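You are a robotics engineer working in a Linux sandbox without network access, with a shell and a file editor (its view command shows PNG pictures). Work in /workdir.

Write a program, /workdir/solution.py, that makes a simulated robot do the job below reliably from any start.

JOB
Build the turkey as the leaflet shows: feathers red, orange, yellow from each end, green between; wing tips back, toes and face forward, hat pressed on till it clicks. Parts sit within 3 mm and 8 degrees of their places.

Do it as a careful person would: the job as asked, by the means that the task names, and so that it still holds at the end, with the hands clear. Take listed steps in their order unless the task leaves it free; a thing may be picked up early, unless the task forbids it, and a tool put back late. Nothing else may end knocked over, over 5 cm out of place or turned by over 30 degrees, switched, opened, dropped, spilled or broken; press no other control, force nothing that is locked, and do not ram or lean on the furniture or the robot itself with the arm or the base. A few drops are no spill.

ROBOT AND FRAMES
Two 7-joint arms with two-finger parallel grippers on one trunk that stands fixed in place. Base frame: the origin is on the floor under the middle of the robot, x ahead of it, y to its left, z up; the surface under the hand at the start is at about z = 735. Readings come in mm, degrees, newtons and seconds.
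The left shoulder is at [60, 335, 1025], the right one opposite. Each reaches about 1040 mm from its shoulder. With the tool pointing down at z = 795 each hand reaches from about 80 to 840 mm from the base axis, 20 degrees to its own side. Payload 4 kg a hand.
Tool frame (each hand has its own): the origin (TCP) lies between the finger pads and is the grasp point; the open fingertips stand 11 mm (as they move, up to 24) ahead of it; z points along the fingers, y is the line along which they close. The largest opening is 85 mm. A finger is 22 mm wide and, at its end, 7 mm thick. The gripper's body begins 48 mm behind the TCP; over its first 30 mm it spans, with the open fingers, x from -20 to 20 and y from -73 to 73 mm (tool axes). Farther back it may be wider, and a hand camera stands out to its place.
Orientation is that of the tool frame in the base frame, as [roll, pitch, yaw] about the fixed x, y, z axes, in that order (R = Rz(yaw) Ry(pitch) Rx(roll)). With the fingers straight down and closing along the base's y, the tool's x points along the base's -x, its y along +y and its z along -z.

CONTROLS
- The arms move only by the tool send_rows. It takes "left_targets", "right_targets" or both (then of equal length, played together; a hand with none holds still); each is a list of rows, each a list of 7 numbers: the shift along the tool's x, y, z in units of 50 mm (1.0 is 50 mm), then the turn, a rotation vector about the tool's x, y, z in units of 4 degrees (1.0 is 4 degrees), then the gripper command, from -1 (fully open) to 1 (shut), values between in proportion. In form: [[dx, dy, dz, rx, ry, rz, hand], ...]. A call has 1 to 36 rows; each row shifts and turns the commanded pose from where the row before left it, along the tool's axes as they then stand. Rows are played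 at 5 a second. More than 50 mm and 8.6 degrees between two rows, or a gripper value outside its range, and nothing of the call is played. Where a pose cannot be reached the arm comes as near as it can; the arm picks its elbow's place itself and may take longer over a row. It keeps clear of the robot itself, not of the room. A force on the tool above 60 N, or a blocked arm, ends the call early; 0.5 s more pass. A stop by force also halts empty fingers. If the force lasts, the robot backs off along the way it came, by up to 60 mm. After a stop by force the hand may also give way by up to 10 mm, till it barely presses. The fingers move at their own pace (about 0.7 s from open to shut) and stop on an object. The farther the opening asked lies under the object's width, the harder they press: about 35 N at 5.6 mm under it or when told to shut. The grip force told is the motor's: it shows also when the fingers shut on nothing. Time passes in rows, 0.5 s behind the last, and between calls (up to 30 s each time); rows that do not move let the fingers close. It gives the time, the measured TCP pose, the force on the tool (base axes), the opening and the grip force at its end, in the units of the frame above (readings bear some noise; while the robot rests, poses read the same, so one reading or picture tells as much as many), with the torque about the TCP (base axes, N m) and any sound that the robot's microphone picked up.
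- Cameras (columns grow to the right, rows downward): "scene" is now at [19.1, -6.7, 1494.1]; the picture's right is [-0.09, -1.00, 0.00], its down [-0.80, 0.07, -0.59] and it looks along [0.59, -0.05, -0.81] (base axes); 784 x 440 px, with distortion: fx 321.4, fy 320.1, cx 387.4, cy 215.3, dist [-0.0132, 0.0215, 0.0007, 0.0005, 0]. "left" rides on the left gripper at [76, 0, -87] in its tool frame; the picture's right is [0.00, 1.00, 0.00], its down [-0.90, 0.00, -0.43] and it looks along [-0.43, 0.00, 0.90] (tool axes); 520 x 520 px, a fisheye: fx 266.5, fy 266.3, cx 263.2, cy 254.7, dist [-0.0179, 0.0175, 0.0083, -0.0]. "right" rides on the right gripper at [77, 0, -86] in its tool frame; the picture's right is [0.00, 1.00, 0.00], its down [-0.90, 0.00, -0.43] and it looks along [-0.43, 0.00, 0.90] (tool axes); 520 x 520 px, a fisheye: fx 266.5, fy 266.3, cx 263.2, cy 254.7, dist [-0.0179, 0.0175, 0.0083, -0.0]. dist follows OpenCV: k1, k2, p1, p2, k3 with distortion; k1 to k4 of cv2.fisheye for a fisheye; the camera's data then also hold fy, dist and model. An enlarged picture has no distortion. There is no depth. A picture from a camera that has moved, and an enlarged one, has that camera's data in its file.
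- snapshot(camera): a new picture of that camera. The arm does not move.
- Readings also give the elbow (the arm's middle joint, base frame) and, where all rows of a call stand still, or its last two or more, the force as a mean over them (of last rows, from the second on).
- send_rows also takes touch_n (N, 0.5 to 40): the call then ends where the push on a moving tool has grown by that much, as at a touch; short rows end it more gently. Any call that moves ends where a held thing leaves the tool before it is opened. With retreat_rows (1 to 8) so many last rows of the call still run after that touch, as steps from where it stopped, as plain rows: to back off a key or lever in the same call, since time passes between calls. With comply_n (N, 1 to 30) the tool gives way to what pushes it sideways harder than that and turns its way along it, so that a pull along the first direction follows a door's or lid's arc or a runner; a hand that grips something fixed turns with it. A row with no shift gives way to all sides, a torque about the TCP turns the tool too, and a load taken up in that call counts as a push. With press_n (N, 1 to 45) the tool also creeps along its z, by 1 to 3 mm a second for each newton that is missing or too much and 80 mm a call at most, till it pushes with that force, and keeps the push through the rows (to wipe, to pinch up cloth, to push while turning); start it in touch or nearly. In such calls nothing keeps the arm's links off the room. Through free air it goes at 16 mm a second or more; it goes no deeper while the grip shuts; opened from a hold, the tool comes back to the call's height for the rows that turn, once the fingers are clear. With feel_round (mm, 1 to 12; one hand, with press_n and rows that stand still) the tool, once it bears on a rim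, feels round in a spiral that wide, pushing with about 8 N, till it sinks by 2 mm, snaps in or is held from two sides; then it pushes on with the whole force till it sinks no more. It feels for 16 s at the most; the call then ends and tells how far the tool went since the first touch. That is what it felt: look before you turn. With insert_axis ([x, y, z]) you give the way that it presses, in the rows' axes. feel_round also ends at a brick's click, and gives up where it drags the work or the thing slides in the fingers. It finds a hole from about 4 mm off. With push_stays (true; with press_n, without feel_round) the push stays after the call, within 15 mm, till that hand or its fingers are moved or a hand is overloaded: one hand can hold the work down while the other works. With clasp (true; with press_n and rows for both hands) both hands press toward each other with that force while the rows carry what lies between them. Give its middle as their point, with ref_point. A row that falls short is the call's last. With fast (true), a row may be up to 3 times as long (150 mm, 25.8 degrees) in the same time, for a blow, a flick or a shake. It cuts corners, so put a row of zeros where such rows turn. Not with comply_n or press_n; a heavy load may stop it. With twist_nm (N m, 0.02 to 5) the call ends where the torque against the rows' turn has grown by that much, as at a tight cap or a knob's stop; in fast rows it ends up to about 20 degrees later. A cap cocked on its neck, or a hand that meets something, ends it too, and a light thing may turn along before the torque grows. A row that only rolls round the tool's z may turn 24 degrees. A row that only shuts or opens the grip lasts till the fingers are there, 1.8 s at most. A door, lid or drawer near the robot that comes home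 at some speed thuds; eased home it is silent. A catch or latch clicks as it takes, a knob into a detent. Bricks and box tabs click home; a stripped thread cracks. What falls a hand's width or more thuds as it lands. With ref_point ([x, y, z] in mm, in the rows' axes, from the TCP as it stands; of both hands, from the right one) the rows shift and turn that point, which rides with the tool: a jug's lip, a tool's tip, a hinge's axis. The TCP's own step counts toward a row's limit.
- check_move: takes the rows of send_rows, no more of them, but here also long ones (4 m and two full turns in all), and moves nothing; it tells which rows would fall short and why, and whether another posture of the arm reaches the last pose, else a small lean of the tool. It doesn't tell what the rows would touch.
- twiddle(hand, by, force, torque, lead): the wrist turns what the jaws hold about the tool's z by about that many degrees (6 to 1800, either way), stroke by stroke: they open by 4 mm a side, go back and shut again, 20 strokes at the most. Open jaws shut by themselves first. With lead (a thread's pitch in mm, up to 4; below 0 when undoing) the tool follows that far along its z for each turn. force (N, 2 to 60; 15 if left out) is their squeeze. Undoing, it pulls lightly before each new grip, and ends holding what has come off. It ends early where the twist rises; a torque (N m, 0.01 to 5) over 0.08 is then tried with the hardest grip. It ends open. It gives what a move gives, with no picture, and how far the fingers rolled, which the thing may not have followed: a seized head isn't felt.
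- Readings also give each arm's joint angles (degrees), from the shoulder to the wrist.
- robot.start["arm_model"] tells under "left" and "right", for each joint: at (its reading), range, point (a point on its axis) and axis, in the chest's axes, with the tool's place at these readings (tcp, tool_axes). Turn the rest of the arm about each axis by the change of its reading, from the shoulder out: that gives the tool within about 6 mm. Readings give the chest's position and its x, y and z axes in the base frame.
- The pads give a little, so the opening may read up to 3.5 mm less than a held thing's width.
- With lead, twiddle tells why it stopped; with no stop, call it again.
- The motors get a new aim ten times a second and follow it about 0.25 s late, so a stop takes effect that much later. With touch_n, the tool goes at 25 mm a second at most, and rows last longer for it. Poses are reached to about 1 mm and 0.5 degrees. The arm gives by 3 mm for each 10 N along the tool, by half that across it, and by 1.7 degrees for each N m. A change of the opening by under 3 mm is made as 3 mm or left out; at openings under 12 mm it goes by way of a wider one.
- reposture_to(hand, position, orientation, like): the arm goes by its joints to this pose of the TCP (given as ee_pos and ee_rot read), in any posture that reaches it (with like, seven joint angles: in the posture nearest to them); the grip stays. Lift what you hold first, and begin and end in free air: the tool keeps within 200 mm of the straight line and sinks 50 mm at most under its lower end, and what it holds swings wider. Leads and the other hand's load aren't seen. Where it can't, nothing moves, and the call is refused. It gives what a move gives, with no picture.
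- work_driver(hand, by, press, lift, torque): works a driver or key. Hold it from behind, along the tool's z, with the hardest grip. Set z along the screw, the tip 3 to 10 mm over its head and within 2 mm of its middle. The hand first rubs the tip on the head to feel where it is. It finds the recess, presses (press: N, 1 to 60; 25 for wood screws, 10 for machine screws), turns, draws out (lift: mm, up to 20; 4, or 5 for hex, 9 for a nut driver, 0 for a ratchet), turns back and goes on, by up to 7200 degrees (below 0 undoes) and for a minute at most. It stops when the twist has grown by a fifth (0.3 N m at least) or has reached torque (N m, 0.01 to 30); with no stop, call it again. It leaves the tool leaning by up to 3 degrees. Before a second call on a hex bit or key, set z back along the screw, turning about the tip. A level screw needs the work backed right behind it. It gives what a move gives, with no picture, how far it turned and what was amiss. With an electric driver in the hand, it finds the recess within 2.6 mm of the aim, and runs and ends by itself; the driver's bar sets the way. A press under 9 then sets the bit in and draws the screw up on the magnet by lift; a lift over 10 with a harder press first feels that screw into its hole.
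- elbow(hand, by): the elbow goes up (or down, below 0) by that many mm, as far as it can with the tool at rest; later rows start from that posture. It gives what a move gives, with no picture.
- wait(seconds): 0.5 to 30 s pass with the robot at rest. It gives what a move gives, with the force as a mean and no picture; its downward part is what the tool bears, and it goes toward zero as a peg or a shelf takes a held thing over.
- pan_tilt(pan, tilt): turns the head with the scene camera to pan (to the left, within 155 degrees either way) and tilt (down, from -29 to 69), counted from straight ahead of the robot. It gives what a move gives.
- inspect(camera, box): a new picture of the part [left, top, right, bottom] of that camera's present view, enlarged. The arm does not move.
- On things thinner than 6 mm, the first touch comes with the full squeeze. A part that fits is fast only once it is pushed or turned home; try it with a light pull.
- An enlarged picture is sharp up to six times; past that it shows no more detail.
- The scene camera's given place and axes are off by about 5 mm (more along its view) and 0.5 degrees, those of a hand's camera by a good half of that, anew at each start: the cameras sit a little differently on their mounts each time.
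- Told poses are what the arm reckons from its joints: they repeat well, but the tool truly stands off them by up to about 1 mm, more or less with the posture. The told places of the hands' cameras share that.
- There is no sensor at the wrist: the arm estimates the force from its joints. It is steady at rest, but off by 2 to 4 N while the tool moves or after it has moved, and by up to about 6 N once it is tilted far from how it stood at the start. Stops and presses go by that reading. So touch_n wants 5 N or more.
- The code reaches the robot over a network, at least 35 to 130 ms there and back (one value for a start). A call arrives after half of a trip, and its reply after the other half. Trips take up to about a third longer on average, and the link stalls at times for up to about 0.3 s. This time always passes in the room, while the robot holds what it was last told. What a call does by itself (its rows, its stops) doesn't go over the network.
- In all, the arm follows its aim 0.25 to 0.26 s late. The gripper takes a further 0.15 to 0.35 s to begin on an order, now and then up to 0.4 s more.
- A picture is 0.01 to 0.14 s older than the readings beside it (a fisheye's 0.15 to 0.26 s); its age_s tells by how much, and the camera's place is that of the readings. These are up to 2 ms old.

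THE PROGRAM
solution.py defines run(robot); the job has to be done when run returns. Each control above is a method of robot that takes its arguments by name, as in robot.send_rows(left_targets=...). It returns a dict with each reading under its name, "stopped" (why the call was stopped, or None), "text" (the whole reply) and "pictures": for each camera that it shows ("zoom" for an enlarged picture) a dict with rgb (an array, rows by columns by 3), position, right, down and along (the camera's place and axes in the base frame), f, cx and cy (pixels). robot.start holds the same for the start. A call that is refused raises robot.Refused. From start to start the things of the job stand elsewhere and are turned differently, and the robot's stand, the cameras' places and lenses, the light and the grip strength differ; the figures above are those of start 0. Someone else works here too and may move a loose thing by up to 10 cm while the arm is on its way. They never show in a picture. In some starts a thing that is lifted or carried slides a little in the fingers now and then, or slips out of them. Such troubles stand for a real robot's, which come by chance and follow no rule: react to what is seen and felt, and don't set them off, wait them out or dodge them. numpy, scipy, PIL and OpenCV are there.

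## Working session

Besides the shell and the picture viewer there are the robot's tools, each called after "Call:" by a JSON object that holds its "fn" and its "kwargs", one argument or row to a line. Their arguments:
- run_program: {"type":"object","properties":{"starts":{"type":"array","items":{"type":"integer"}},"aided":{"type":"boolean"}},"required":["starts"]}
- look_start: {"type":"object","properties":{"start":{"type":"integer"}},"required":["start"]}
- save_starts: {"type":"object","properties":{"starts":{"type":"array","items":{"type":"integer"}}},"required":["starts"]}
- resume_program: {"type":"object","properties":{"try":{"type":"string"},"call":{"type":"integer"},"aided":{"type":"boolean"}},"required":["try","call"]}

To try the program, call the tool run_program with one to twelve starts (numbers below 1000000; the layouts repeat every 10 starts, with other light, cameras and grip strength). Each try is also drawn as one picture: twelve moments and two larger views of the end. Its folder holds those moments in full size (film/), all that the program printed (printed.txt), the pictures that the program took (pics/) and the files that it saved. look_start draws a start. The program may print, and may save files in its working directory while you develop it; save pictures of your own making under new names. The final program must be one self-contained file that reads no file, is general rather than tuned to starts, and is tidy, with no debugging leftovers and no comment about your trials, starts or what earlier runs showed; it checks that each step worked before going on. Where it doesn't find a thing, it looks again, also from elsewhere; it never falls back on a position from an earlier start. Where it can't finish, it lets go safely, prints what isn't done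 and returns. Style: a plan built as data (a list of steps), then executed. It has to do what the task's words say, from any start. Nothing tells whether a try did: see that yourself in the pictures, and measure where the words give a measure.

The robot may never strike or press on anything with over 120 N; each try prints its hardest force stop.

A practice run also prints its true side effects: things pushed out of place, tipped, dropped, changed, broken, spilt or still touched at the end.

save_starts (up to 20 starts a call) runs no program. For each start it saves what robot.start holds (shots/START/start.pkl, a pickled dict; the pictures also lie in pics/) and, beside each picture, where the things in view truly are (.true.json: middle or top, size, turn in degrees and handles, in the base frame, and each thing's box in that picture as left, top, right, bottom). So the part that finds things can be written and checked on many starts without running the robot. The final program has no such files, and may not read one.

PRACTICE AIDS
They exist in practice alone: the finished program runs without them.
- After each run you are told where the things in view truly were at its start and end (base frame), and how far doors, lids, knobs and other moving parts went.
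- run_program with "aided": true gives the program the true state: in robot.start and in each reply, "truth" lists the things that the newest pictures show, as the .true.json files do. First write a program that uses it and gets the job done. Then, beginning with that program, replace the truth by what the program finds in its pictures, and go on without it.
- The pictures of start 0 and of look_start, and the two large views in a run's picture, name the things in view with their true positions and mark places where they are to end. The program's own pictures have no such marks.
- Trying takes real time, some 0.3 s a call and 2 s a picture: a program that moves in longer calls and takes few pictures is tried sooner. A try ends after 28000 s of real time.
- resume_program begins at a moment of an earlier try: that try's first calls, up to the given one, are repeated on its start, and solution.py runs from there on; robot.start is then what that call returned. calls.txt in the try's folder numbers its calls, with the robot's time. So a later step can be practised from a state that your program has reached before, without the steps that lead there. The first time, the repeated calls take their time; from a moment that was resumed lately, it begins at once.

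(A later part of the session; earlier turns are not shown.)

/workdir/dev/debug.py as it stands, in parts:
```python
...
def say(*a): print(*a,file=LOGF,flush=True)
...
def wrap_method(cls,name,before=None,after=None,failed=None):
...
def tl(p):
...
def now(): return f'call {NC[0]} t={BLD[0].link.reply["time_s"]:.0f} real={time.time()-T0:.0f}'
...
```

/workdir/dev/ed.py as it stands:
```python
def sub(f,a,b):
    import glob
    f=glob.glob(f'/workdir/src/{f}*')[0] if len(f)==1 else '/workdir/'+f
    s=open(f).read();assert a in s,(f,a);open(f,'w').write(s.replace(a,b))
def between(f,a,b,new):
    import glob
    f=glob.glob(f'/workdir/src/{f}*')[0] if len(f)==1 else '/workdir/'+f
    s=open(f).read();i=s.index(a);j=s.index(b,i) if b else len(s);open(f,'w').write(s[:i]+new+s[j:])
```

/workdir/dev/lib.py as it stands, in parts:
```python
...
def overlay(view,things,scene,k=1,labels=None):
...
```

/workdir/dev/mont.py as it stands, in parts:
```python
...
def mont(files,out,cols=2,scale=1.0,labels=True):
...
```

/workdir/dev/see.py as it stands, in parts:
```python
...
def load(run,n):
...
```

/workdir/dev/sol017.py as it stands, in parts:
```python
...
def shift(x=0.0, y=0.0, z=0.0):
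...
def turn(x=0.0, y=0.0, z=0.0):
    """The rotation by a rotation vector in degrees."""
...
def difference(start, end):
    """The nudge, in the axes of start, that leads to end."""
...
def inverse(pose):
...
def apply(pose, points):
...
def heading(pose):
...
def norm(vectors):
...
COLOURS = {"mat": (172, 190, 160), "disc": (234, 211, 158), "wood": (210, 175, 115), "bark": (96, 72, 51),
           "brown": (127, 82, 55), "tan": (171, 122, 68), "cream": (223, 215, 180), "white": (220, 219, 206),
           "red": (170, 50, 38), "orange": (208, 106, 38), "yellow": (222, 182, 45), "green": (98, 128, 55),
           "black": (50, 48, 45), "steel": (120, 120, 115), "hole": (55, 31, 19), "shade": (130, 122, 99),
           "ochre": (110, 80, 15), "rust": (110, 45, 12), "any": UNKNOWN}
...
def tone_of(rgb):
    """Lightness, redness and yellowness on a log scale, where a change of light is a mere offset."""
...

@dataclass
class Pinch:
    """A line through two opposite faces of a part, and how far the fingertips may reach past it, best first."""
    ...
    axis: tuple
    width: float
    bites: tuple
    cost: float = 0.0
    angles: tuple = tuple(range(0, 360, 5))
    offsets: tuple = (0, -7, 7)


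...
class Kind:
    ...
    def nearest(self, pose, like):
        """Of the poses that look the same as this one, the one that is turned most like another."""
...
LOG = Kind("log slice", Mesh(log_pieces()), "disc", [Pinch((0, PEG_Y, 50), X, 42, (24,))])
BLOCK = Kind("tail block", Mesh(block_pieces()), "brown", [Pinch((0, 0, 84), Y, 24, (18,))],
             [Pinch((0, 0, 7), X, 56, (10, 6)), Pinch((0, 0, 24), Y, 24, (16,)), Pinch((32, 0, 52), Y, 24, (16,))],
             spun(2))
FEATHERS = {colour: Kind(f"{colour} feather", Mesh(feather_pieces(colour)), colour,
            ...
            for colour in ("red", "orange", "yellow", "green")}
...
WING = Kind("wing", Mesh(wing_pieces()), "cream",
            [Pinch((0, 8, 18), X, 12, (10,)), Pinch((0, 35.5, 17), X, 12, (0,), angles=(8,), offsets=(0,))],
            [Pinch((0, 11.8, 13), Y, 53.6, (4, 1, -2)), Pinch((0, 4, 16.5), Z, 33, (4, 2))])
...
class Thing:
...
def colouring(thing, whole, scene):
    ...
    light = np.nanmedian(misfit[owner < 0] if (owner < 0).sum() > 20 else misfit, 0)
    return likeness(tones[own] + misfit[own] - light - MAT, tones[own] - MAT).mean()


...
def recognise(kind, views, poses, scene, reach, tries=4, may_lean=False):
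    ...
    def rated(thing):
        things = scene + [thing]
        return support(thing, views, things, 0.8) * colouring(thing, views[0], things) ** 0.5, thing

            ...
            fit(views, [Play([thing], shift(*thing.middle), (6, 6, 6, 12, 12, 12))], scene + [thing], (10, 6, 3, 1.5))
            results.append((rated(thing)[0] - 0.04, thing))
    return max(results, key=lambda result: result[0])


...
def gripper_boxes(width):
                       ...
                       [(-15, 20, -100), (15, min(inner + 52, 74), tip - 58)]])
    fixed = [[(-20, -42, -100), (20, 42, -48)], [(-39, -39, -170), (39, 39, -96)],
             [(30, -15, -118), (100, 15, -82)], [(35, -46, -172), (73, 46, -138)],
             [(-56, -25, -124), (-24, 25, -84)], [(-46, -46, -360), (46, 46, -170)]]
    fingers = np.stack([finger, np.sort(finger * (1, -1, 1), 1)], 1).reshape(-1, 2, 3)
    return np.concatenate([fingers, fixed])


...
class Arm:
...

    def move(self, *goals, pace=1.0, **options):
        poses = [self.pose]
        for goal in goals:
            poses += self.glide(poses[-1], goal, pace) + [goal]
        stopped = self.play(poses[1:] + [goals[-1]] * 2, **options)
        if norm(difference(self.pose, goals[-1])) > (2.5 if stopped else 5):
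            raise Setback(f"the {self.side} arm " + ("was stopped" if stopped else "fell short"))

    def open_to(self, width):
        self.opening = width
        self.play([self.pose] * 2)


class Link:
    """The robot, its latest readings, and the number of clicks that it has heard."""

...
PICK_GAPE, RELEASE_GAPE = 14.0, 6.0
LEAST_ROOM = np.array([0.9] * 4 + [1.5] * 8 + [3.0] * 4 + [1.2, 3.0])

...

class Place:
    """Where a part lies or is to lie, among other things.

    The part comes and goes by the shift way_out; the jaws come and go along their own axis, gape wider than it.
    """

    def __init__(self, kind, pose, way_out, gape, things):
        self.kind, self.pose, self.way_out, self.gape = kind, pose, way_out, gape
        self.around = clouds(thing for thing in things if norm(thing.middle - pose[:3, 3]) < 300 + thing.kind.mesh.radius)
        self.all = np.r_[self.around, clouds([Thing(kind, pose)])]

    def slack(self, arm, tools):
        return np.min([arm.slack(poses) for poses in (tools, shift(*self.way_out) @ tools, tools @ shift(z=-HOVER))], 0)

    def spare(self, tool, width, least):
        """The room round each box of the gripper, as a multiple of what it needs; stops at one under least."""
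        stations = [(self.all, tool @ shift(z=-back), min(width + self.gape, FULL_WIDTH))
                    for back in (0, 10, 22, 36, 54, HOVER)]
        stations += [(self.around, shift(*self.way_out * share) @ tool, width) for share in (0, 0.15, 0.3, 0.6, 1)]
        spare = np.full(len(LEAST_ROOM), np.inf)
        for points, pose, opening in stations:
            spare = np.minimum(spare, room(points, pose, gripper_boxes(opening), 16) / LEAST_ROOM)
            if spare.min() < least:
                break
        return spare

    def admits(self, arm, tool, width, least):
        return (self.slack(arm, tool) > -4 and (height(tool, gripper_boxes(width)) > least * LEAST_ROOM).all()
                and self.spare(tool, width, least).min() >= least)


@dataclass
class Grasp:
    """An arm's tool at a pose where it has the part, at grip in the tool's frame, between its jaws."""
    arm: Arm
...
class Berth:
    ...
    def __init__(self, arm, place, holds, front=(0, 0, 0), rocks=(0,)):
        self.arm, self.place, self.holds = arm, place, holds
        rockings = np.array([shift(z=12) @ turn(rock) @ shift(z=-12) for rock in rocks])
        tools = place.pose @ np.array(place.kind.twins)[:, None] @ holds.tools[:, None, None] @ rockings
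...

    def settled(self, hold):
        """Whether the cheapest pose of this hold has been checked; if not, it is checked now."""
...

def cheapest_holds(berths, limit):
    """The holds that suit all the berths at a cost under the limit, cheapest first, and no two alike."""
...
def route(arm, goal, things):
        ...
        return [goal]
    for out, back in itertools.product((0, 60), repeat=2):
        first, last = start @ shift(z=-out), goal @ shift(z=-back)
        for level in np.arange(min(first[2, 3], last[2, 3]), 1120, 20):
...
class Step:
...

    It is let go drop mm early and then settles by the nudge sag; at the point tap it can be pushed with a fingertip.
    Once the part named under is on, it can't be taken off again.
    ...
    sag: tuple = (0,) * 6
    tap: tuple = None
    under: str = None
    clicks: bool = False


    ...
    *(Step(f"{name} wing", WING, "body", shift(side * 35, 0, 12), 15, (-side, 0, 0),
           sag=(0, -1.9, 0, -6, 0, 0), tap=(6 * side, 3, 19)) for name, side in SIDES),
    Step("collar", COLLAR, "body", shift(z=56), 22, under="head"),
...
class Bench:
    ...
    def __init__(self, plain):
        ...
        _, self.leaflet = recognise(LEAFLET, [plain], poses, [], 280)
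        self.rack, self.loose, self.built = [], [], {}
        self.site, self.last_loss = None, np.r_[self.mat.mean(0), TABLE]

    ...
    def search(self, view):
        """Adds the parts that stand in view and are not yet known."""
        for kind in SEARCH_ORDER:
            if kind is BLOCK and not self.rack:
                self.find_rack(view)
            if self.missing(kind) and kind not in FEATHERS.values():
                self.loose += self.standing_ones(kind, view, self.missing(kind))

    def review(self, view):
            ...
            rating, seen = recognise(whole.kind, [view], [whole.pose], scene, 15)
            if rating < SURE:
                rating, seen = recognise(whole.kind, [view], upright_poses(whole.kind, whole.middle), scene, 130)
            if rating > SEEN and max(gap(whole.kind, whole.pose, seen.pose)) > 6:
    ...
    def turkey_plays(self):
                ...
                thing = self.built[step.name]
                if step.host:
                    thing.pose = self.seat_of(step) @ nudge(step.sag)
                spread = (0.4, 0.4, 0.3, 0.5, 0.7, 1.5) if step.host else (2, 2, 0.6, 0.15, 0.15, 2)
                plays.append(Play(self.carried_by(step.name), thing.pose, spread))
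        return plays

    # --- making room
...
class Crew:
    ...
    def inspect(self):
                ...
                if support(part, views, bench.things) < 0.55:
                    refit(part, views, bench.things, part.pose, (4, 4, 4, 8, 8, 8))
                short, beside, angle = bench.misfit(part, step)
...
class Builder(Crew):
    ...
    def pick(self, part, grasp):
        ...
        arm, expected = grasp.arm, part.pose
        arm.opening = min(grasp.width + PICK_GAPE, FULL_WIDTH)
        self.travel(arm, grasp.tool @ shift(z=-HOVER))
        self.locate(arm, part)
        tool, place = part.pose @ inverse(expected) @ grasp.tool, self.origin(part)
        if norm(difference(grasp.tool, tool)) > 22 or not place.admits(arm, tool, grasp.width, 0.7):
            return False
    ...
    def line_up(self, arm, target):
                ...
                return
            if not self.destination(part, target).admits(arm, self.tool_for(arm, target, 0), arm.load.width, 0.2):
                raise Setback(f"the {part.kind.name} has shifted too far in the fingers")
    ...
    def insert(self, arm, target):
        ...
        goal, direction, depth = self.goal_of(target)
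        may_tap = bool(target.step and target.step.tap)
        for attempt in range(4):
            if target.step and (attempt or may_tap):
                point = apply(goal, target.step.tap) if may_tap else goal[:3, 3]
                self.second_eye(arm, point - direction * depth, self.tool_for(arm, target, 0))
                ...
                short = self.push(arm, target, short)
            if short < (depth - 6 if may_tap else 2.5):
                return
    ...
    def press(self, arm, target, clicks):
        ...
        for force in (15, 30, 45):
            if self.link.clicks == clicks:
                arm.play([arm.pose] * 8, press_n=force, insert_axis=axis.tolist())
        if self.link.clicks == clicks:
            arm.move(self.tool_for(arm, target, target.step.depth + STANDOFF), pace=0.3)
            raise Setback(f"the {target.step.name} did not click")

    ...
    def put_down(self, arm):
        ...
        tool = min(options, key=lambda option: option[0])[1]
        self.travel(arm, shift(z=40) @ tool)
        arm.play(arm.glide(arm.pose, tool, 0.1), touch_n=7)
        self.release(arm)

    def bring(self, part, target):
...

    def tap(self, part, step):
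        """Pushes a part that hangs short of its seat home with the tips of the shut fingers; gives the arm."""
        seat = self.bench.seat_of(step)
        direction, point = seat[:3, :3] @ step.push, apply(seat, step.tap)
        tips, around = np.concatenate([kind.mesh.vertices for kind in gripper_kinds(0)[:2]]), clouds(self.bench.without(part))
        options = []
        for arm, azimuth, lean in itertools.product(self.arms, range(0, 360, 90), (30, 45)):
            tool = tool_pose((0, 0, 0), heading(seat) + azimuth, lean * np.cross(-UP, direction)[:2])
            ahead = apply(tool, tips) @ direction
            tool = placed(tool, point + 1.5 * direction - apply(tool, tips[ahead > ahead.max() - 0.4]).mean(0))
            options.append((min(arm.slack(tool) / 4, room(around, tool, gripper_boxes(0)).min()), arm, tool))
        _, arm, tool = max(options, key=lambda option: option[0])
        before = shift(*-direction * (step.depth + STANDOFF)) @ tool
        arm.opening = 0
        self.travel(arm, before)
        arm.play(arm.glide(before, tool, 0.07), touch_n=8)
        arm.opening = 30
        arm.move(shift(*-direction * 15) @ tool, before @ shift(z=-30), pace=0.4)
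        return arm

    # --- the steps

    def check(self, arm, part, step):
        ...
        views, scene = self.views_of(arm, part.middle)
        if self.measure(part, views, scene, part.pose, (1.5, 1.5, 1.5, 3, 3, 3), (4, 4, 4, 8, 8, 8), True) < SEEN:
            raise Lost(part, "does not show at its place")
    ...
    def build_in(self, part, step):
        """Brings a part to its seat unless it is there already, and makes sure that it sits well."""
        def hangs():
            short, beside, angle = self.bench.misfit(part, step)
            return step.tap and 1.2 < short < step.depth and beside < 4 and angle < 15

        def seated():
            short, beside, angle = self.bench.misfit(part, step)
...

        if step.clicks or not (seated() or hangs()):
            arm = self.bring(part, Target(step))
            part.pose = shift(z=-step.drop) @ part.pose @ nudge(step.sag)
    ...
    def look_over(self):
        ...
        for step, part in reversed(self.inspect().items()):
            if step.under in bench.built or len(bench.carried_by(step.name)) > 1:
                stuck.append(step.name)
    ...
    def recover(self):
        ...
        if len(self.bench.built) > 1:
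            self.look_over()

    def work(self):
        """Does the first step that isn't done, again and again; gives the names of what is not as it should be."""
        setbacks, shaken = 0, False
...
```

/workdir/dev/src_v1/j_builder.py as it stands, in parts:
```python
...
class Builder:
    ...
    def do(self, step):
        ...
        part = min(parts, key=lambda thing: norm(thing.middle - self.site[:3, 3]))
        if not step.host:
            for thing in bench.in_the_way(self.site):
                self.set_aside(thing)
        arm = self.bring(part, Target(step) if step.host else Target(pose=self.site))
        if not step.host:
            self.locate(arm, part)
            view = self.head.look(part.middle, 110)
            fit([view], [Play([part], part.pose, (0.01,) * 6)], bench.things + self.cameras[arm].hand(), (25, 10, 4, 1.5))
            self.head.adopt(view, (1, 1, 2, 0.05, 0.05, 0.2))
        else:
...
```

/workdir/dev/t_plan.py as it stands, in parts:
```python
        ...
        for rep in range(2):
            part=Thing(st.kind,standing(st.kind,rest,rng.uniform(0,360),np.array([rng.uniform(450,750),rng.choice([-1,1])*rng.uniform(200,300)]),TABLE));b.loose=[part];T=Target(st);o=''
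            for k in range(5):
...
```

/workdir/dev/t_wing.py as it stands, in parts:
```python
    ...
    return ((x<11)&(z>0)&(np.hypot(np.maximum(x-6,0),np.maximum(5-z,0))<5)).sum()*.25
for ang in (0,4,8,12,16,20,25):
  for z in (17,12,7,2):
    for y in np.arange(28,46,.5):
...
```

View /workdir/dev/m.png

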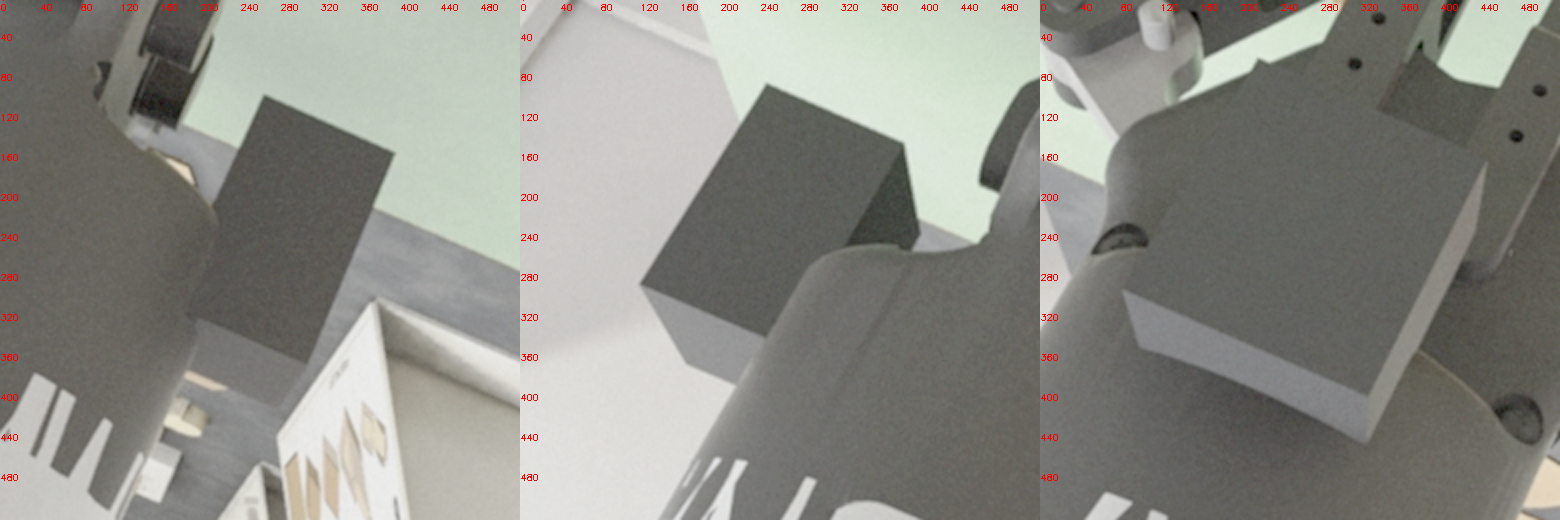

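```bash
cd /workdir && cat > dev/t_dbg.py <<'E'
exec(open('/workdir/dev/lib.py').read())
from scipy.optimize import least_squares
V=[View(t,inverse(tool)@p,f,c) for t,p,f,c,tool in pickle.load(open('dev/keep/g.pkl','rb'))][1:]
O=[(255,217),(3,107),(125,104)]
obs=[(0,(264,95),'ib'),(0,(394,153),'ob'),(0,(308,364),'ot'),(0,(188,316),'it'),(1,(247,84),'ob'),(1,(384,143),'ib'),(1,(121,284),'ot'),(2,(83,290),'ot'),(2,(328,395),'ot'),(2,(447,163),'ob')]
def res(p):
    r=[]
    for k,px,c in obs:
        q=np.array(O[k])+(np.array(px)+.5)/2-.5
        cand=[V[k].project(np.array([p[0] if c[0]=='i' else p[1],s*p[2],p[3] if c[1]=='b' else p[4]]))-q for s in ((-1,1) if k==2 else (np.sign(V[k].eye[1]),))]
        r+=list(min(cand,key=norm))
    return r
s=least_squares(res,[-30,-54,20,-86,-120]);print(s.x,np.round(s.fun,0))
E
python dev/t_dbg.py
```

```text
[ -32.55  -52.42   15.9   -83.89 -119.48] [ 1.  0. -3. -2. -5. -2. -8. -5. -3. -1. -8. -4. -3. -1. -3. -2. -3. -1. -4. -3.]
```

```bash
cd /workdir && PYTHONPATH=dev python - <<'E'
from ed import *
between('e','    fixed = [[','    fingers =','''    fixed = [[(-20, -42, -100), (20, 42, -48)], [(30, -15, -118), (100, 15, -82)], [(35, -46, -172), (73, 46, -138)],
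             [(-46, -46, -360), (46, 46, -170)], [(-53, -17, -121), (-31, 17, -83.5)],
             *([(-x, -y, -170), (x, y, -96)] for x, y in ((39, 20), (33, 33), (20, 39)))]
''')
sub('f','[0.9] * 4 + [1.5] * 8 + [3.0] * 4 + [1.2, 3.0]','[0.9] * 4 + [1.5] * 8 + [3.0] * 4 + [0.8] + [1.5] * 3')
E
sed -i 's/for ang in (0,4,8,12,16,20,25)/for ang in (0,3,6,9,12)/; s/for z in (17,12,7,2)/for z in (15,13,11,9)/' dev/t_wing.py; python dev/t_wing.py
```

```text
0 15 31.5 block 6.2 feath 0.0 box16 others 0.8 area 105.25 29.25 3.75
0 13 31.5 block 4.3 feath 0.0 box16 others 0.0 area 126.5 53.75 13.0
0 11 31.5 block 2.4 feath 0.0 box16 others 0.0 area 150.0 81.0 21.25
0 9 31.5 block 1.1 feath 0.0 box16 others 0.0 area 183.5 105.25 29.25
3 15 32.5 block 7.5 feath 0.0 box16 others 2.8 area 104.5 28.0 4.0
3 13 33.0 block 5.5 feath 0.0 box16 others 1.9 area 116.75 48.25 9.25
3 11 33.0 block 3.7 feath 0.0 box16 others 1.4 area 140.5 74.5 15.25
3 9 33.0 block 2.2 feath 0.0 box16 others 1.4 area 174.0 97.25 23.75
6 15 34.0 block 7.1 feath 0.0 box16 others 7.3 area 91.75 21.0 2.25
6 13 34.5 block 6.6 feath 0.0 box16 others 6.6 area 103.0 40.25 5.5
6 11 34.5 block 4.9 feath 0.0 box16 others 6.3 area 126.5 64.0 9.5
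6 9 37.5 block 1.9 feath 0.0 box16 others 3.3 area 102.0 46.25 2.0
9 15 36.0 block 5.1 feath 1.9 box16 others 11.7 area 71.75 11.0 0.25
9 13 36.0 block 5.1 feath 0.0 box16 others 11.4 area 88.75 31.5 2.25
9 11 36.5 block 4.6 feath 0.0 box16 others 10.8 area 103.5 47.25 2.25
9 9 40.0 block 1.1 feath 0.0 box16 others 7.2 area 74.5 30.5 0.75
12 15 37.5 block 3.7 feath 3.9 box16 others 12.7 area 60.0 7.5 0.0
12 13 38.0 block 3.2 feath 1.9 box16 others 12.2 area 68.25 23.0 0.0
12 11 41.5 block 0.0 feath 0.0 box16 others 8.7 area 43.25 16.75 0.0
12 9 42.0 block 0.0 feath 0.0 box16 others 8.3 area 57.25 19.5 1.0
```

```bash
cd /workdir && PYTHONPATH=dev python - <<'E'
from ed import *
sub('c','Pinch((0, 35.5, 17), X, 12, (0,), angles=(8,)','Pinch((0, 36.5, 14), X, 12, (0,), angles=(10,)')
E
cat > dev/t_dbg.py <<'E'
exec(open('/workdir/dev/see.py').read().split("if __name__")[0])
class R: pass
r=R();r.start=pickle.load(open('/workdir/shots/0/start.pkl','rb'))
B=Builder(r);b=B.bench=Bench.__new__(Bench)
views,scene,marked,ex=load('017_start7',5)
b.mat=pickle.load(open('/workdir/dev/mat7.pkl','rb'));b.leaflet=scene[0];b.rack=[t for t in scene if t.kind is RACK or 'feather' in t.kind.name]
b.loose=[t for t in scene[2:] if t.kind is not LOG];b.built={'log slice':[t for t in scene if t.kind is LOG][0]};b.site=b.built['log slice'].pose
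blk=[t for t in scene if t.kind is BLOCK][0];print(blk.pose[:3,3],heading(blk.pose),b.leaflet.pose[:3,3],heading(b.leaflet.pose))
pl=B.origin(blk);h=holds_of(BLOCK);arm=B.arms[0]
be=Berth(arm,pl,h,rocks=(0,-7,7,-14,14))
print(np.isfinite(be.costs).sum())
for hold,opt in zip(*np.nonzero(np.isfinite(be.costs))):
    T=be.tools[hold,opt];s=pl.spare(T,24,-1)
    if s.min()>0 or opt%5==0: print(np.round(azimuth_and_lean(T)[0]),azimuth_and_lean(T)[1].round(),'slack %.0f'%pl.slack(arm,T),s.argmin(),s.min().round(1))
mont([overlay(views[0],[b.leaflet,blk],scene)],'dev/m.png',1,0.8)
E
python dev/t_dbg.py | head -30
```

```text
Traceback (most recent call last):
  File "/workdir/dev/t_dbg.py", line 8, in <module>
    blk=[t for t in scene if t.kind is BLOCK][0];print(blk.pose[:3,3],heading(blk.pose),b.leaflet.pose[:3,3],heading(b.leaflet.pose))
        ~~~~~~~~~~~~~~~~~~~~~~~~~~~~~~~~~~~~~^^^
IndexError: list index out of range
```

View /workdir/dev/m.png

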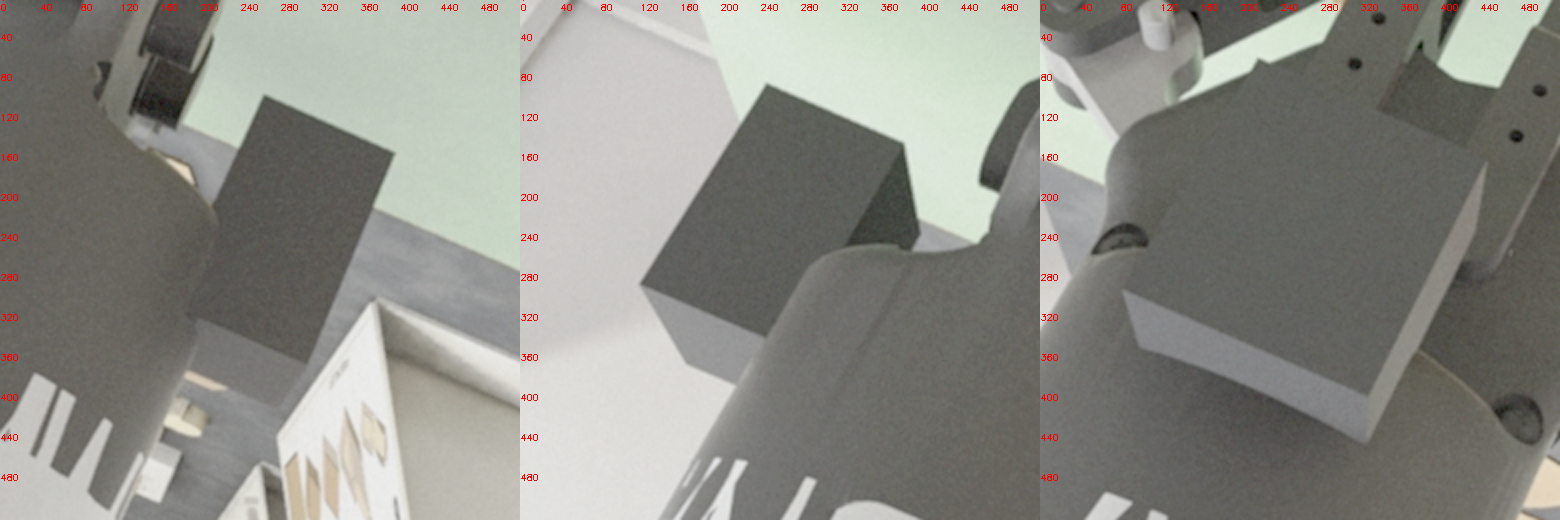

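```bash
cd /workdir && sed -i "s/load('017_start7',5)/load('017_start7',1)/" dev/t_dbg.py && python dev/t_dbg.py | head -24; grep -m2 "guesses\|examine" runs/017_start7/log.txt
```

```text
[820.67 273.36 734.93] 82.84935885814298 [826.84 -16.96 735.97] -89.07542632393832
216
83.0 [ -2. -14.] slack 8 1 0.1
-97.0 [ -2. -14.] slack 8 0 0.1
83.0 [ -2. -14.] slack 8 1 0.1
-97.0 [ -2. -14.] slack 8 0 0.1
83.0 [ -2. -14.] slack 8 1 0.1
-97.0 [ -2. -14.] slack 8 0 0.1
-97.0 [ -2. -14.] slack 8 0 0.1
83.0 [ -2. -14.] slack 8 1 0.1
-97.0 [ -2. -14.] slack 8 0 0.1
83.0 [ -2. -14.] slack 8 1 0.1
-97.0 [ -2. -14.] slack 8 0 0.1
83.0 [ -2. -14.] slack 8 1 0.1
83.0 [ -7. -14.] slack 7 1 0.0
-98.0 [  3. -15.] slack 8 0 0.0
83.0 [ -7. -14.] slack 7 1 0.0
-98.0 [  3. -15.] slack 8 0 0.0
83.0 [ -7. -14.] slack 8 1 0.0
-98.0 [  3. -15.] slack 8 0 0.0
-97.0 [ -7. -14.] slack 7 0 0.0
82.0 [  3. -15.] slack 8 1 0.0
-97.0 [ -7. -14.] slack 8 0 0.0
82.0 [  3. -15.] slack 8 1 0.0
 guesses v 6 tail block ['(820,280,735 h83)'] call 40 t=77 real=84
 examine v 7 tail block (820,280,735 h83) -> (816,284,735 h84) 0.70 call 44 t=92 real=94
```

```bash
cd /workdir && grep -B3 -A2 "foot is not" runs/017_start4/log.txt | cut -c1-160; grep -h "locate" runs/01[67]*/log.txt | awk '{r=$NF; k=$3; if($4=="feather")next; if($0~/is not/)next; split(r,a,"="); if(a[2]>0){L[k]=L[k]" "a[2]}} END{for(k in L)print k,L[k]}' | cut -c1-200; cat > dev/t_dbg.py <<'E'
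exec(open('/workdir/dev/see.py').read().split("if __name__")[0])
for n in (46,):
    views,scene,marked,ex=load('017_start4',n);t=marked[0]
    print([ (support(t,[v],scene,.8),colouring(t,v,scene)) for v in views])
    v=views[0];q=v.project(apply(t.pose,[(8,-8,10),(-7,-10,10),(0,-20,10)]));print(v.read(q),tone_of(COLOURS['orange']),np.median(v.tones.reshape(-1,3),0),MAT)
E
python dev/t_dbg.py; python dev/see.py 017_start4 "38,46" 4 0.75
```

```text
  misfit [-0.2  0.6  0.5]
== right foot call 181 t=390 real=425
 leg foot (538,-241,735 h101) -> right foot r c=0.5 w=22.0 (538,-241,761 az-169 ln5) (442,-85,790 az-27 ln5) cpu=1 call 181
SETBACK the foot is not where it was seen call 184 t=403 real=434 ['run', 'run', 'work', 'do', 'build_in', 'bring', 'pick', 'locate']
  locate v37 foot (538,-241,735 h101) moved [0. 0. 0.] 0deg s=0.06 r=0.38 the foot is not where it was seen
RECOVER call 184 t=403 real=434
review v 38 []
tail  0.69 0.72 0.66 0.66
log  0.72 0.66 0.65 0.56 0.54 0.54 0.59 0.52 0.59 0.55 0.57 0.52 0.55 0.45 0.51 0.54 0.52 0.50 0.58 0.52 0.47 0.53 0.54 0.57 0.58 0.54 0.47 0.57 0.51 0.52 0.57 0.75 0.75 0.73 0.74 0.70 0.68 0.67 0.58 
body  0.73 0.55 0.59 0.43 0.67
hat  0.63 0.58
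foot  0.59 0.60 0.43 0.59 0.44 0.54 0.66 0.63
wing  0.75 0.76 0.57 0.58 0.62 0.45 0.57 0.60 0.46 0.58 0.53
bead  0.50 0.69 0.65 0.70 0.69 0.48 0.51 0.55 0.58 0.52 0.55 0.68
head  0.66 0.69
collar  0.70 0.76 0.66 0.66
[(np.float64(0.6692100624427378), np.float64(0.21607638130434678)), (np.float64(0.7081603848877907), np.float64(0.7449244351026993))]
[[5.18 0.29 0.34]
 [5.19 0.28 0.34]
 [5.19 0.29 0.33]] [4.78 0.42 0.54] [ 5.36 -0.03  0.07] [ 5.27 -0.06  0.05]
```

View /workdir/dev/m.png

```text
read_image /workdir/dev/m.png failed: ret.returncode=1, ret.stderr=b'convert: the picture is 5420x783 pixels; each side may be at most 4096\n'
```

```bash
cd /workdir && cat > dev/t_dbg.py <<'E'
exec(open('/workdir/dev/see.py').read().split("if __name__")[0])
T={};F=[]
for run in ['016_start2','017_start0','017_start4','017_start5','017_start6','017_start7']:
    for l in open(f'runs/{run}/log.txt'):
        m=re.search(r'(locate|examine) v ?(\d+)',l)
        if not m or 'is not' in l or 'feather' in l: continue
        views,scene,marked,ex=load(run,int(m[2]));t=marked[0]
        s=support(t,views,scene,.8);c=[colouring(t,v,scene) for v in views]
        if m[1]=='locate': T.setdefault(t.kind.name,[]).append((s,c[0]))
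        elif s>.3: print(run,m[2],t.kind.name,'None' in l,'%.2f'%s,np.round(c,2),'conf %.0f'%evidence(t,views,scene,.8)[0])
for k,v in T.items(): v=np.array(v);print(k,'s',np.sort(v[:,0])[[0,1,len(v)//2]].round(2),'c',np.sort(v[:,1])[[0,1,len(v)//2]].round(2))
E
python dev/t_dbg.py; python dev/see.py 017_start4 "37,46" 3 0.7; python - <<'E'
import subprocess,shutil
shutil.copy('/workdir/dev/m.png','/workdir/dev/m2.png')
subprocess.run('python dev/see.py 017_start5 76 2 0.7',shell=True,cwd='/workdir')
import cv2,numpy as np
cv2.imwrite('/workdir/dev/m.png',np.hstack([cv2.imread('/workdir/dev/m2.png'),cv2.imread('/workdir/dev/m.png')]))
E
```

```text
016_start2 82 head True 0.34 [0.19] conf 37
016_start2 84 head True 0.46 [0.52 0.47] conf 33
016_start2 88 head True 0.59 [0.28] conf 41
016_start2 89 head True 0.59 [0.28] conf 41
016_start2 91 head True 0.32 [0.51 0.56] conf 51
016_start2 92 head True 0.32 [0.51 0.56] conf 51
016_start2 95 head True 0.31 [0.51 0.  ] conf 36
016_start2 98 head True 0.34 [0.15 0.36] conf 34
017_start4 44 foot True 0.33 [0.25 0.22] conf 107
017_start4 46 foot True 0.70 [0.22 0.74] conf 354
017_start5 76 wing True 0.66 [0.32 0.  ] conf 38
017_start5 79 wing True 0.37 [0.34 0.26] conf 68
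017_start5 82 wing True 0.34 [0.41 0.13] conf 45
017_start5 90 wing True 0.52 [0.51] conf 113
017_start5 96 wing True 0.37 [0.63 0.58] conf 85
017_start5 97 wing True 0.35 [0.33 0.31] conf 95
017_start5 100 wing True 0.40 [0.7 0. ] conf 83
017_start5 104 wing True 0.33 [0.29] conf 54
017_start5 108 wing True 0.32 [0.77 0.  ] conf 73
017_start5 115 wing True 0.33 [0.75 0.  ] conf 75
017_start5 117 wing True 0.33 [0.2  0.35] conf 140
017_start7 7 tail block False 0.61 [0.83 0.8 ] conf 834
017_start7 10 tail block False 0.60 [0.83 0.81] conf 825
017_start7 13 tail block False 0.56 [0.82 0.82] conf 767
017_start7 16 tail block False 0.63 [0.82 0.81] conf 864
017_start7 19 tail block False 0.58 [0.83 0.81] conf 793
017_start7 22 tail block False 0.51 [0.83 0.81] conf 692
017_start7 25 tail block False 0.52 [0.83 0.81] conf 717
foot s [0.65 0.73 0.78] c [0.28 0.45 0.62]
collar s [0.74 0.75 0.77] c [0.77 0.79 0.81]
log slice s [0.75 0.78 0.85] c [0.6  0.62 0.7 ]
tail block s [0.78 0.79 0.83] c [0.68 0.69 0.7 ]
bead s [0.52 0.62 0.75] c [0.47 0.53 0.73]
body s [0.6  0.73 0.76] c [0.51 0.54 0.66]
wing s [0.46 0.56 0.66] c [0.57 0.68 0.8 ]
head s [0.79 0.82 0.82] c [0.69 0.72 0.72]
hat s [0.68 0.74 0.74] c [0.66 0.72 0.72]
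```

View /workdir/dev/m.png

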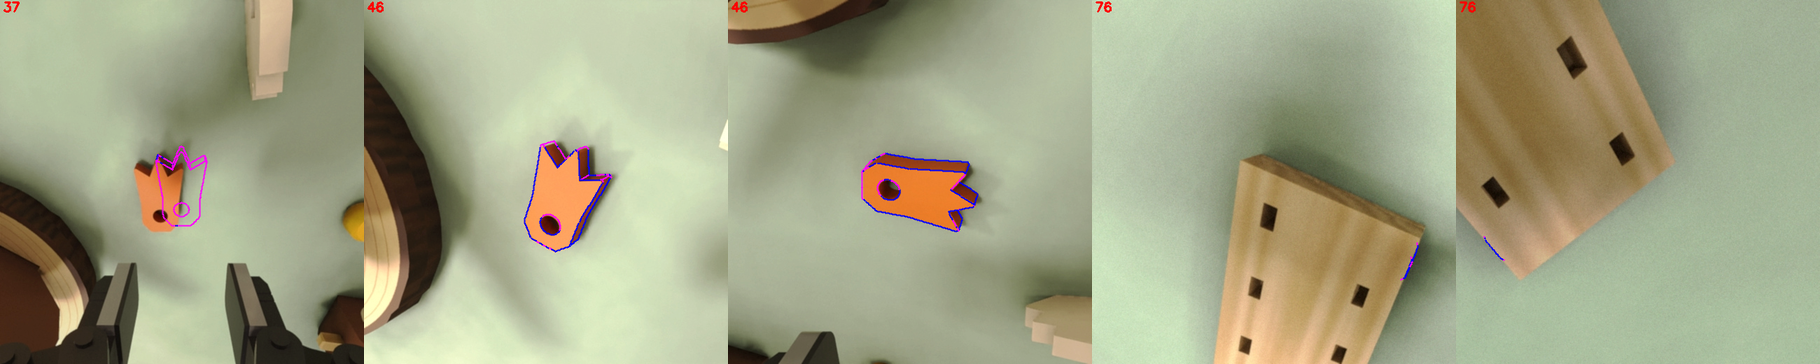

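```bash
cd /workdir && PYTHONPATH=dev python - <<'E'
from ed import *
# vision: glare
sub('d','''    return likeness(tones[own] + misfit[own] - light - MAT, tones[own] - MAT).mean()''',
'''    seen, expected = tones[own] + misfit[own] - light - MAT, tones[own] - MAT
    in_glare = expected * (1, 0.7, 0.7) + (0.25, 0, 0)
    return np.maximum(likeness(seen, expected), 0.7 * likeness(seen, in_glare)).mean()''')
sub('d','''        return support(thing, views, things, 0.8) * colouring(thing, views[0], things) ** 0.5, thing''',
'''        colours = np.mean([colouring(thing, view, things) for view in views])
        return support(thing, views, things, 0.8) * colours ** 0.5, thing''')
sub('d','rated(thing)[0] - 0.04','rated(thing)[0] - 0.06')
# arm: second try
between('e','    def move(self','    def open_to','''    def move(self, *goals, pace=1.0, **options):
        """Glides through the goals. After a push the arm's aim is off, so it may need a second go at the last."""
        for stations in (goals, goals[-1:]):
            poses = [self.pose]
            for goal in stations:
                poses += self.glide(poses[-1], goal, pace) + [goal]
            stopped = self.play(poses[1:] + [goals[-1]] * 2, **options)
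            if norm(difference(self.pose, goals[-1])) < 2.5:
                return
            if stopped or norm(self.force) > 14:
                raise Setback(f"the {self.side} arm met something")
        if norm(difference(self.pose, goals[-1])) > 5:
            raise Setback(f"the {self.side} arm fell short")

''')
# planning: gape per grasp
between('f','class Place:','@dataclass\nclass Grasp','''class Place:
    """Where a part lies or is to lie, among other things.

    The part comes and goes by the shift way_out; the jaws come and go along their own axis, by gape wider than it.
    """

    def __init__(self, kind, pose, way_out, gape, things):
        self.kind, self.pose, self.way_out, self.gape = kind, pose, way_out, gape
        self.around = clouds(thing for thing in things if norm(thing.middle - pose[:3, 3]) < 300 + thing.kind.mesh.radius)
        self.all = np.r_[self.around, clouds([Thing(kind, pose)])]

    def slack(self, arm, tools):
        return np.min([arm.slack(poses) for poses in (tools, shift(*self.way_out) @ tools, tools @ shift(z=-HOVER))], 0)

    def spare(self, tool, width, opening, least):
        """The room round each box of the gripper, as a multiple of what it needs; stops at one under least."""
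        stations = [(self.all, tool @ shift(z=-back), opening) for back in (0, 10, 22, 36, 54, HOVER)]
        stations += [(self.around, shift(*self.way_out * share) @ tool, width) for share in (0, 0.15, 0.3, 0.6, 1)]
        spare = np.full(len(LEAST_ROOM), np.inf)
        for points, pose, jaws in stations:
            spare = np.minimum(spare, room(points, pose, gripper_boxes(jaws), 16) / LEAST_ROOM)
            if spare.min() < least:
                break
        return spare

    def admits(self, arm, tool, width, opening, least):
        return (self.slack(arm, tool) > -4 and (height(tool, gripper_boxes(width)) > least * LEAST_ROOM).all()
                and self.spare(tool, width, opening, least).min() >= least)


''')
sub('f','''    """An arm's tool at a pose where it has the part, at grip in the tool's frame, between its jaws."""''',
'''    """An arm's tool at a pose where the part, at grip in its frame, lies between jaws that shut from opening to width."""''')
sub('f','''    width: float
    cost: float


class Berth''','''    width: float
    opening: float
    cost: float


class Berth''')
sub('f','''        self.arm, self.place, self.holds = arm, place, holds
''','''        self.arm, self.place, self.holds, self.rocks = arm, place, holds, rocks
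''')
between('f','    def settled(self','def cheapest_holds','''    def opening(self, hold, option):
        askew = abs(self.rocks[option % len(self.rocks)])
        return min(self.holds.widths[hold] + self.place.gape + 0.8 * askew, FULL_WIDTH)

    def settled(self, hold):
        """Whether the cheapest pose of this hold has been checked; if not, it is checked now."""
        option = self.costs[hold].argmin()
        if self.checked[hold, option]:
            return True
        spare = self.place.spare(self.tools[hold, option], self.holds.widths[hold], self.opening(hold, option), 1)
        self.checked[hold, option] = True
        self.costs[hold, option] += np.inf if spare.min() < 1 else (np.maximum(1 - spare / 4, 0) ** 2).sum()
        return False

    def grasp(self, hold):
        holds, option = self.holds, self.costs[hold].argmin()
        return Grasp(self.arm, self.tools[hold, option], inverse(holds.tools[hold]), holds.widths[hold],
                     self.opening(hold, option), holds.costs[hold] / 2 + self.costs[hold, option])


''')
sub('f','''    for out, back in itertools.product((0, 60), repeat=2):
''','''    for leeway, out, back in itertools.product((leeway, leeway - 12), (0, 60), (0, 60)):
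''')
sub('k','''        arm.opening = min(grasp.width + PICK_GAPE, FULL_WIDTH)
''','''        arm.opening = grasp.opening
''')
sub('k','place.admits(arm, tool, grasp.width, 0.7)','place.admits(arm, tool, grasp.width, grasp.opening, 0.7)')
sub('k','''            if not self.destination(part, target).admits(arm, self.tool_for(arm, target, 0), arm.load.width, 0.2):''',
'''            place, width = self.destination(part, target), arm.load.width
            if not place.admits(arm, self.tool_for(arm, target, 0), width, width + RELEASE_GAPE, 0.1):''')
sub('k','''            if short < (depth - 6 if may_tap else 2.5):''','''            if short < (2.5 if target.step and not may_tap else 9):''')
sub('k','''        if self.link.clicks == clicks:
            arm.move(self.tool_for(arm, target, target.step.depth + STANDOFF), pace=0.3)
            raise Setback(f"the {target.step.name} did not click")
''','''        if self.link.clicks == clicks:
            arm.move(self.tool_for(arm, target, target.step.depth + STANDOFF), pace=0.3)
            raise Setback(f"the {target.step.name} did not click")
        self.bench.clicked.add(target.step)
''')
sub('i','''        self.rack, self.loose, self.built = [], [], {}
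''','''        self.rack, self.loose, self.built, self.clicked = [], [], {}, set()
''')
sub('k','''                self.release(arm)
                if leg is target:''','''                if not leg.step:
                    part.pose = leg.pose
                self.release(arm)
                if leg is target:''')
sub('k','''        self.travel(arm, shift(z=40) @ tool)
''','''        self.travel(arm, shift(z=70) @ tool)
''')
between('k','    def tap(self','    # --- the steps','''    def tap(self, part, step):
        """Pushes a part that hangs short of its seat home, with a fingertip on either side of the peg; gives the arm."""
        seat, straddle = self.bench.seat_of(step), 14
        direction, point = seat[:3, :3] @ step.push, apply(seat, step.mouth)
        tips, around = gripper_kinds(straddle)[0].mesh.vertices, clouds(self.bench.without(part))
        options = []
        for arm, flip, roll, lean in itertools.product(self.arms, (0, 180), (0, 20, 35), (30, 45)):
            tool = seat @ turn(x=roll) @ turn(y=-lean * step.push[0]) @ turn(z=flip) @ DOWN
            ahead = apply(tool, tips) @ direction
            tool = shift(*point + direction - apply(tool, tips[ahead > ahead.max() - 0.4]).mean(0)) @ tool
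            slack = min(arm.slack(tool), arm.slack(tool @ shift(z=-HOVER)))
            options.append((min(slack / 2, room(around, tool, gripper_boxes(straddle)).min()), arm, tool))
        _, arm, tool = max(options, key=lambda option: option[0])
        before = shift(*-direction * (step.depth + STANDOFF)) @ tool
        arm.opening = straddle
        self.travel(arm, before)
        arm.play(arm.glide(before, tool, 0.07), touch_n=8)
        arm.move(shift(*-direction * 10) @ tool, shift(*-direction * 10) @ tool @ shift(z=-0.7 * HOVER), pace=0.4)
        return arm

''')
sub('k','''        if self.measure(part, views, scene, part.pose, (1.5, 1.5, 1.5, 3, 3, 3), (4, 4, 4, 8, 8, 8), True) < SEEN:''',
'''        frame = part.kind.nearest(part.pose, self.bench.seat_of(step))
        if self.measure(part, views, scene, frame, step.play(1.5, 3), step.play(5, 8), True) < SEEN:''')
sub('j','''refit(part, views, bench.things, part.pose, (4, 4, 4, 8, 8, 8))''','''refit(part, views, bench.things, part.pose, step.play(5, 8))''')
between('k','        def hangs():','        def seated():','''        def hangs():
            short, beside, angle = self.bench.misfit(part, step)
            return step.mouth and 1.1 < short < step.depth and beside < 4 and angle < 15

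''')
sub('k','''        if step.clicks or not (seated() or hangs()):
''','''        if not (seated() or hangs()):
''')
sub('k','''        if step.host:
            self.build_in(part, step)
            part.pose = part.kind.nearest(part.pose, bench.seat_of(step))
        else:
            self.lay_log(part)
''','''        if not step.host:
            self.lay_log(part)
        elif not step.clicks:
            self.build_in(part, step)
        elif step not in bench.clicked:
            self.bring(part, Target(step))
        if step.host:
            part.pose = part.kind.nearest(part.pose, bench.seat_of(step))
''')
sub('k','if step.under in bench.built or len(','if step in bench.clicked or step.under in bench.built or len(')
sub('k','may_tap = bool(target.step and target.step.tap)','may_tap = bool(target.step and target.step.mouth)')
sub('k','apply(goal, target.step.tap)','apply(goal, target.step.mouth)')
sub('g','''at the point tap it can be pushed with a fingertip.''','''it can be pushed on round the mouth of its hole.''')
sub('g','''    tap: tuple = None
    under: str = None
    clicks: bool = False
''','''    mouth: tuple = None
    under: str = None
    clicks: bool = False

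    def play(self, along, about):
        """The spread of a part on its peg or in its hole: so many mm along it and degrees about it, and little else."""
        return np.r_[np.maximum(along * np.abs(self.push), 0.6), np.maximum(about * np.abs(self.push), 1.5)]
''')
sub('g','tap=(6 * side, 3, 19)','mouth=(6 * side, 0, 18)')
sub('j','''        for kind in SEARCH_ORDER:
            while self.bench.missing(kind) and self.seek(kind):
                pass
        self.bench.choose_site()
''','''        self.find_missing()
        self.bench.choose_site()

    def find_missing(self):
        for kind in SEARCH_ORDER:
            while self.bench.missing(kind) and self.seek(kind):
                pass
''')
sub('k','''            self.look_over()

    def work''','''            self.look_over()
        self.find_missing()

    def work''')
sub('j','''        if rating < SURE:
            raise Lost(part, "is not where it was seen")''','''        if rating < (SEEN + SURE) / 2:
            raise Lost(part, "is not where it was seen")''')
E
cat >> dev/debug.py <<'E'
import io
KINDS_={k.name:k for k in [LOG,BLOCK,FOOT,BEAD,BODY,WING,COLLAR,HEAD,HAT,RACK,LEAFLET,*FEATHERS.values()]}
class P_(pickle.Pickler):
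    def persistent_id(s,o):
        if isinstance(o,Kind): return ('k',o.name)
        if isinstance(o,Step): return ('s',PLAN.index(o))
        if isinstance(o,np.ndarray) and o.size>20000: return ('z',o.shape)
        if o is BLD[0].link.robot: return ('r',)
        if isinstance(o,type) and o.__name__ in globals() and globals()[o.__name__] is o: return ('c',o.__name__)
def dump_state(s,*a):
    with open(f's{NC[0]}.pkl','wb') as f: P_(f).dump(s)
def load_state(path,robot):
    class U(pickle.Unpickler):
        def persistent_load(s,p): return {'k':lambda:KINDS_[p[1]],'s':lambda:PLAN[p[1]],'z':lambda:np.zeros(p[1],np.float32),'r':lambda:robot,'c':lambda:globals()[p[1]]}[p[0]]()
    return U(open(path,'rb')).load()
wrap_method(Builder,'do',before=dump_state)
wrap_method(Builder,'recover',before=dump_state)
RESUME=None;CHAOS={};CUR=[None]
wrap_method(Builder,'do',before=lambda s,st:CUR.__setitem__(0,st.name))
_binit=Builder.__init__
def _b(s,robot):
    if not RESUME: return _binit(s,robot)
    s.__dict__.update(load_state(f'/workdir/runs/{RESUME[0]}/s{RESUME[1]}.pkl',robot).__dict__);BLD[0]=s;NC[0]=RESUME[1]
    if len(RESUME)>2: s.recover()
Builder.__init__=_b
_travel=Crew.travel
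def travel(s,arm,goal,alone=True):
    if arm.load and alone and CUR[0] in CHAOS:
        share=CHAOS.pop(CUR[0]);s.park(s.other(arm));poses=[arm.pose]
        for g in route(arm,goal,s.bench.without(arm.load.part)): poses+=arm.glide(poses[-1],g)
        arm.play(poses[1:max(int(len(poses)*share),3)]);say('CHAOS drop at',tl(arm.pose));arm.open_to(85)
        part,arm.load=arm.load.part,None;raise Lost(part,'was dropped on purpose')
    return _travel(s,arm,goal,alone)
Crew.travel=travel
wrap_method(Builder,'press',after=lambda s,r,c,arm,t,k:say('  pressed',arm.force,difference(s.tool_for(arm,t,0),arm.pose)))
E
sed -i "s/rng.uniform(450,750)/rng.uniform(450,750)/" dev/t_plan.py; cat > dev/t_lay.py <<'E'
# plans every step in every layout, from the true start poses
exec(open('/workdir/dev/lib.py').read())
class R: pass
r=R();r.start=pickle.load(open('/workdir/shots/0/start.pkl','rb'))
B=Builder(r)
print(pickle.load(open('dev/lay0.pkl','rb')).__class__, str(pickle.load(open('dev/lay0.pkl','rb')))[:300])
E
python dev/t_lay.py
```

```text
<class 'list'> [('leaflet', array([[  -0.  ,    1.  ,   -0.  ,  800.74],
       [  -1.  ,   -0.  ,    0.  , -100.16],
       [   0.  ,    0.  ,    1.  ,  736.18],
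       [   0.  ,    0.  ,    0.  ,    1.  ]])), ('log slice', array([[ -0.04,   1.  ,  -0.  , 621.41],
       [ -1.  ,  -0.04,  -0.  , -93.7 ],
       [
```

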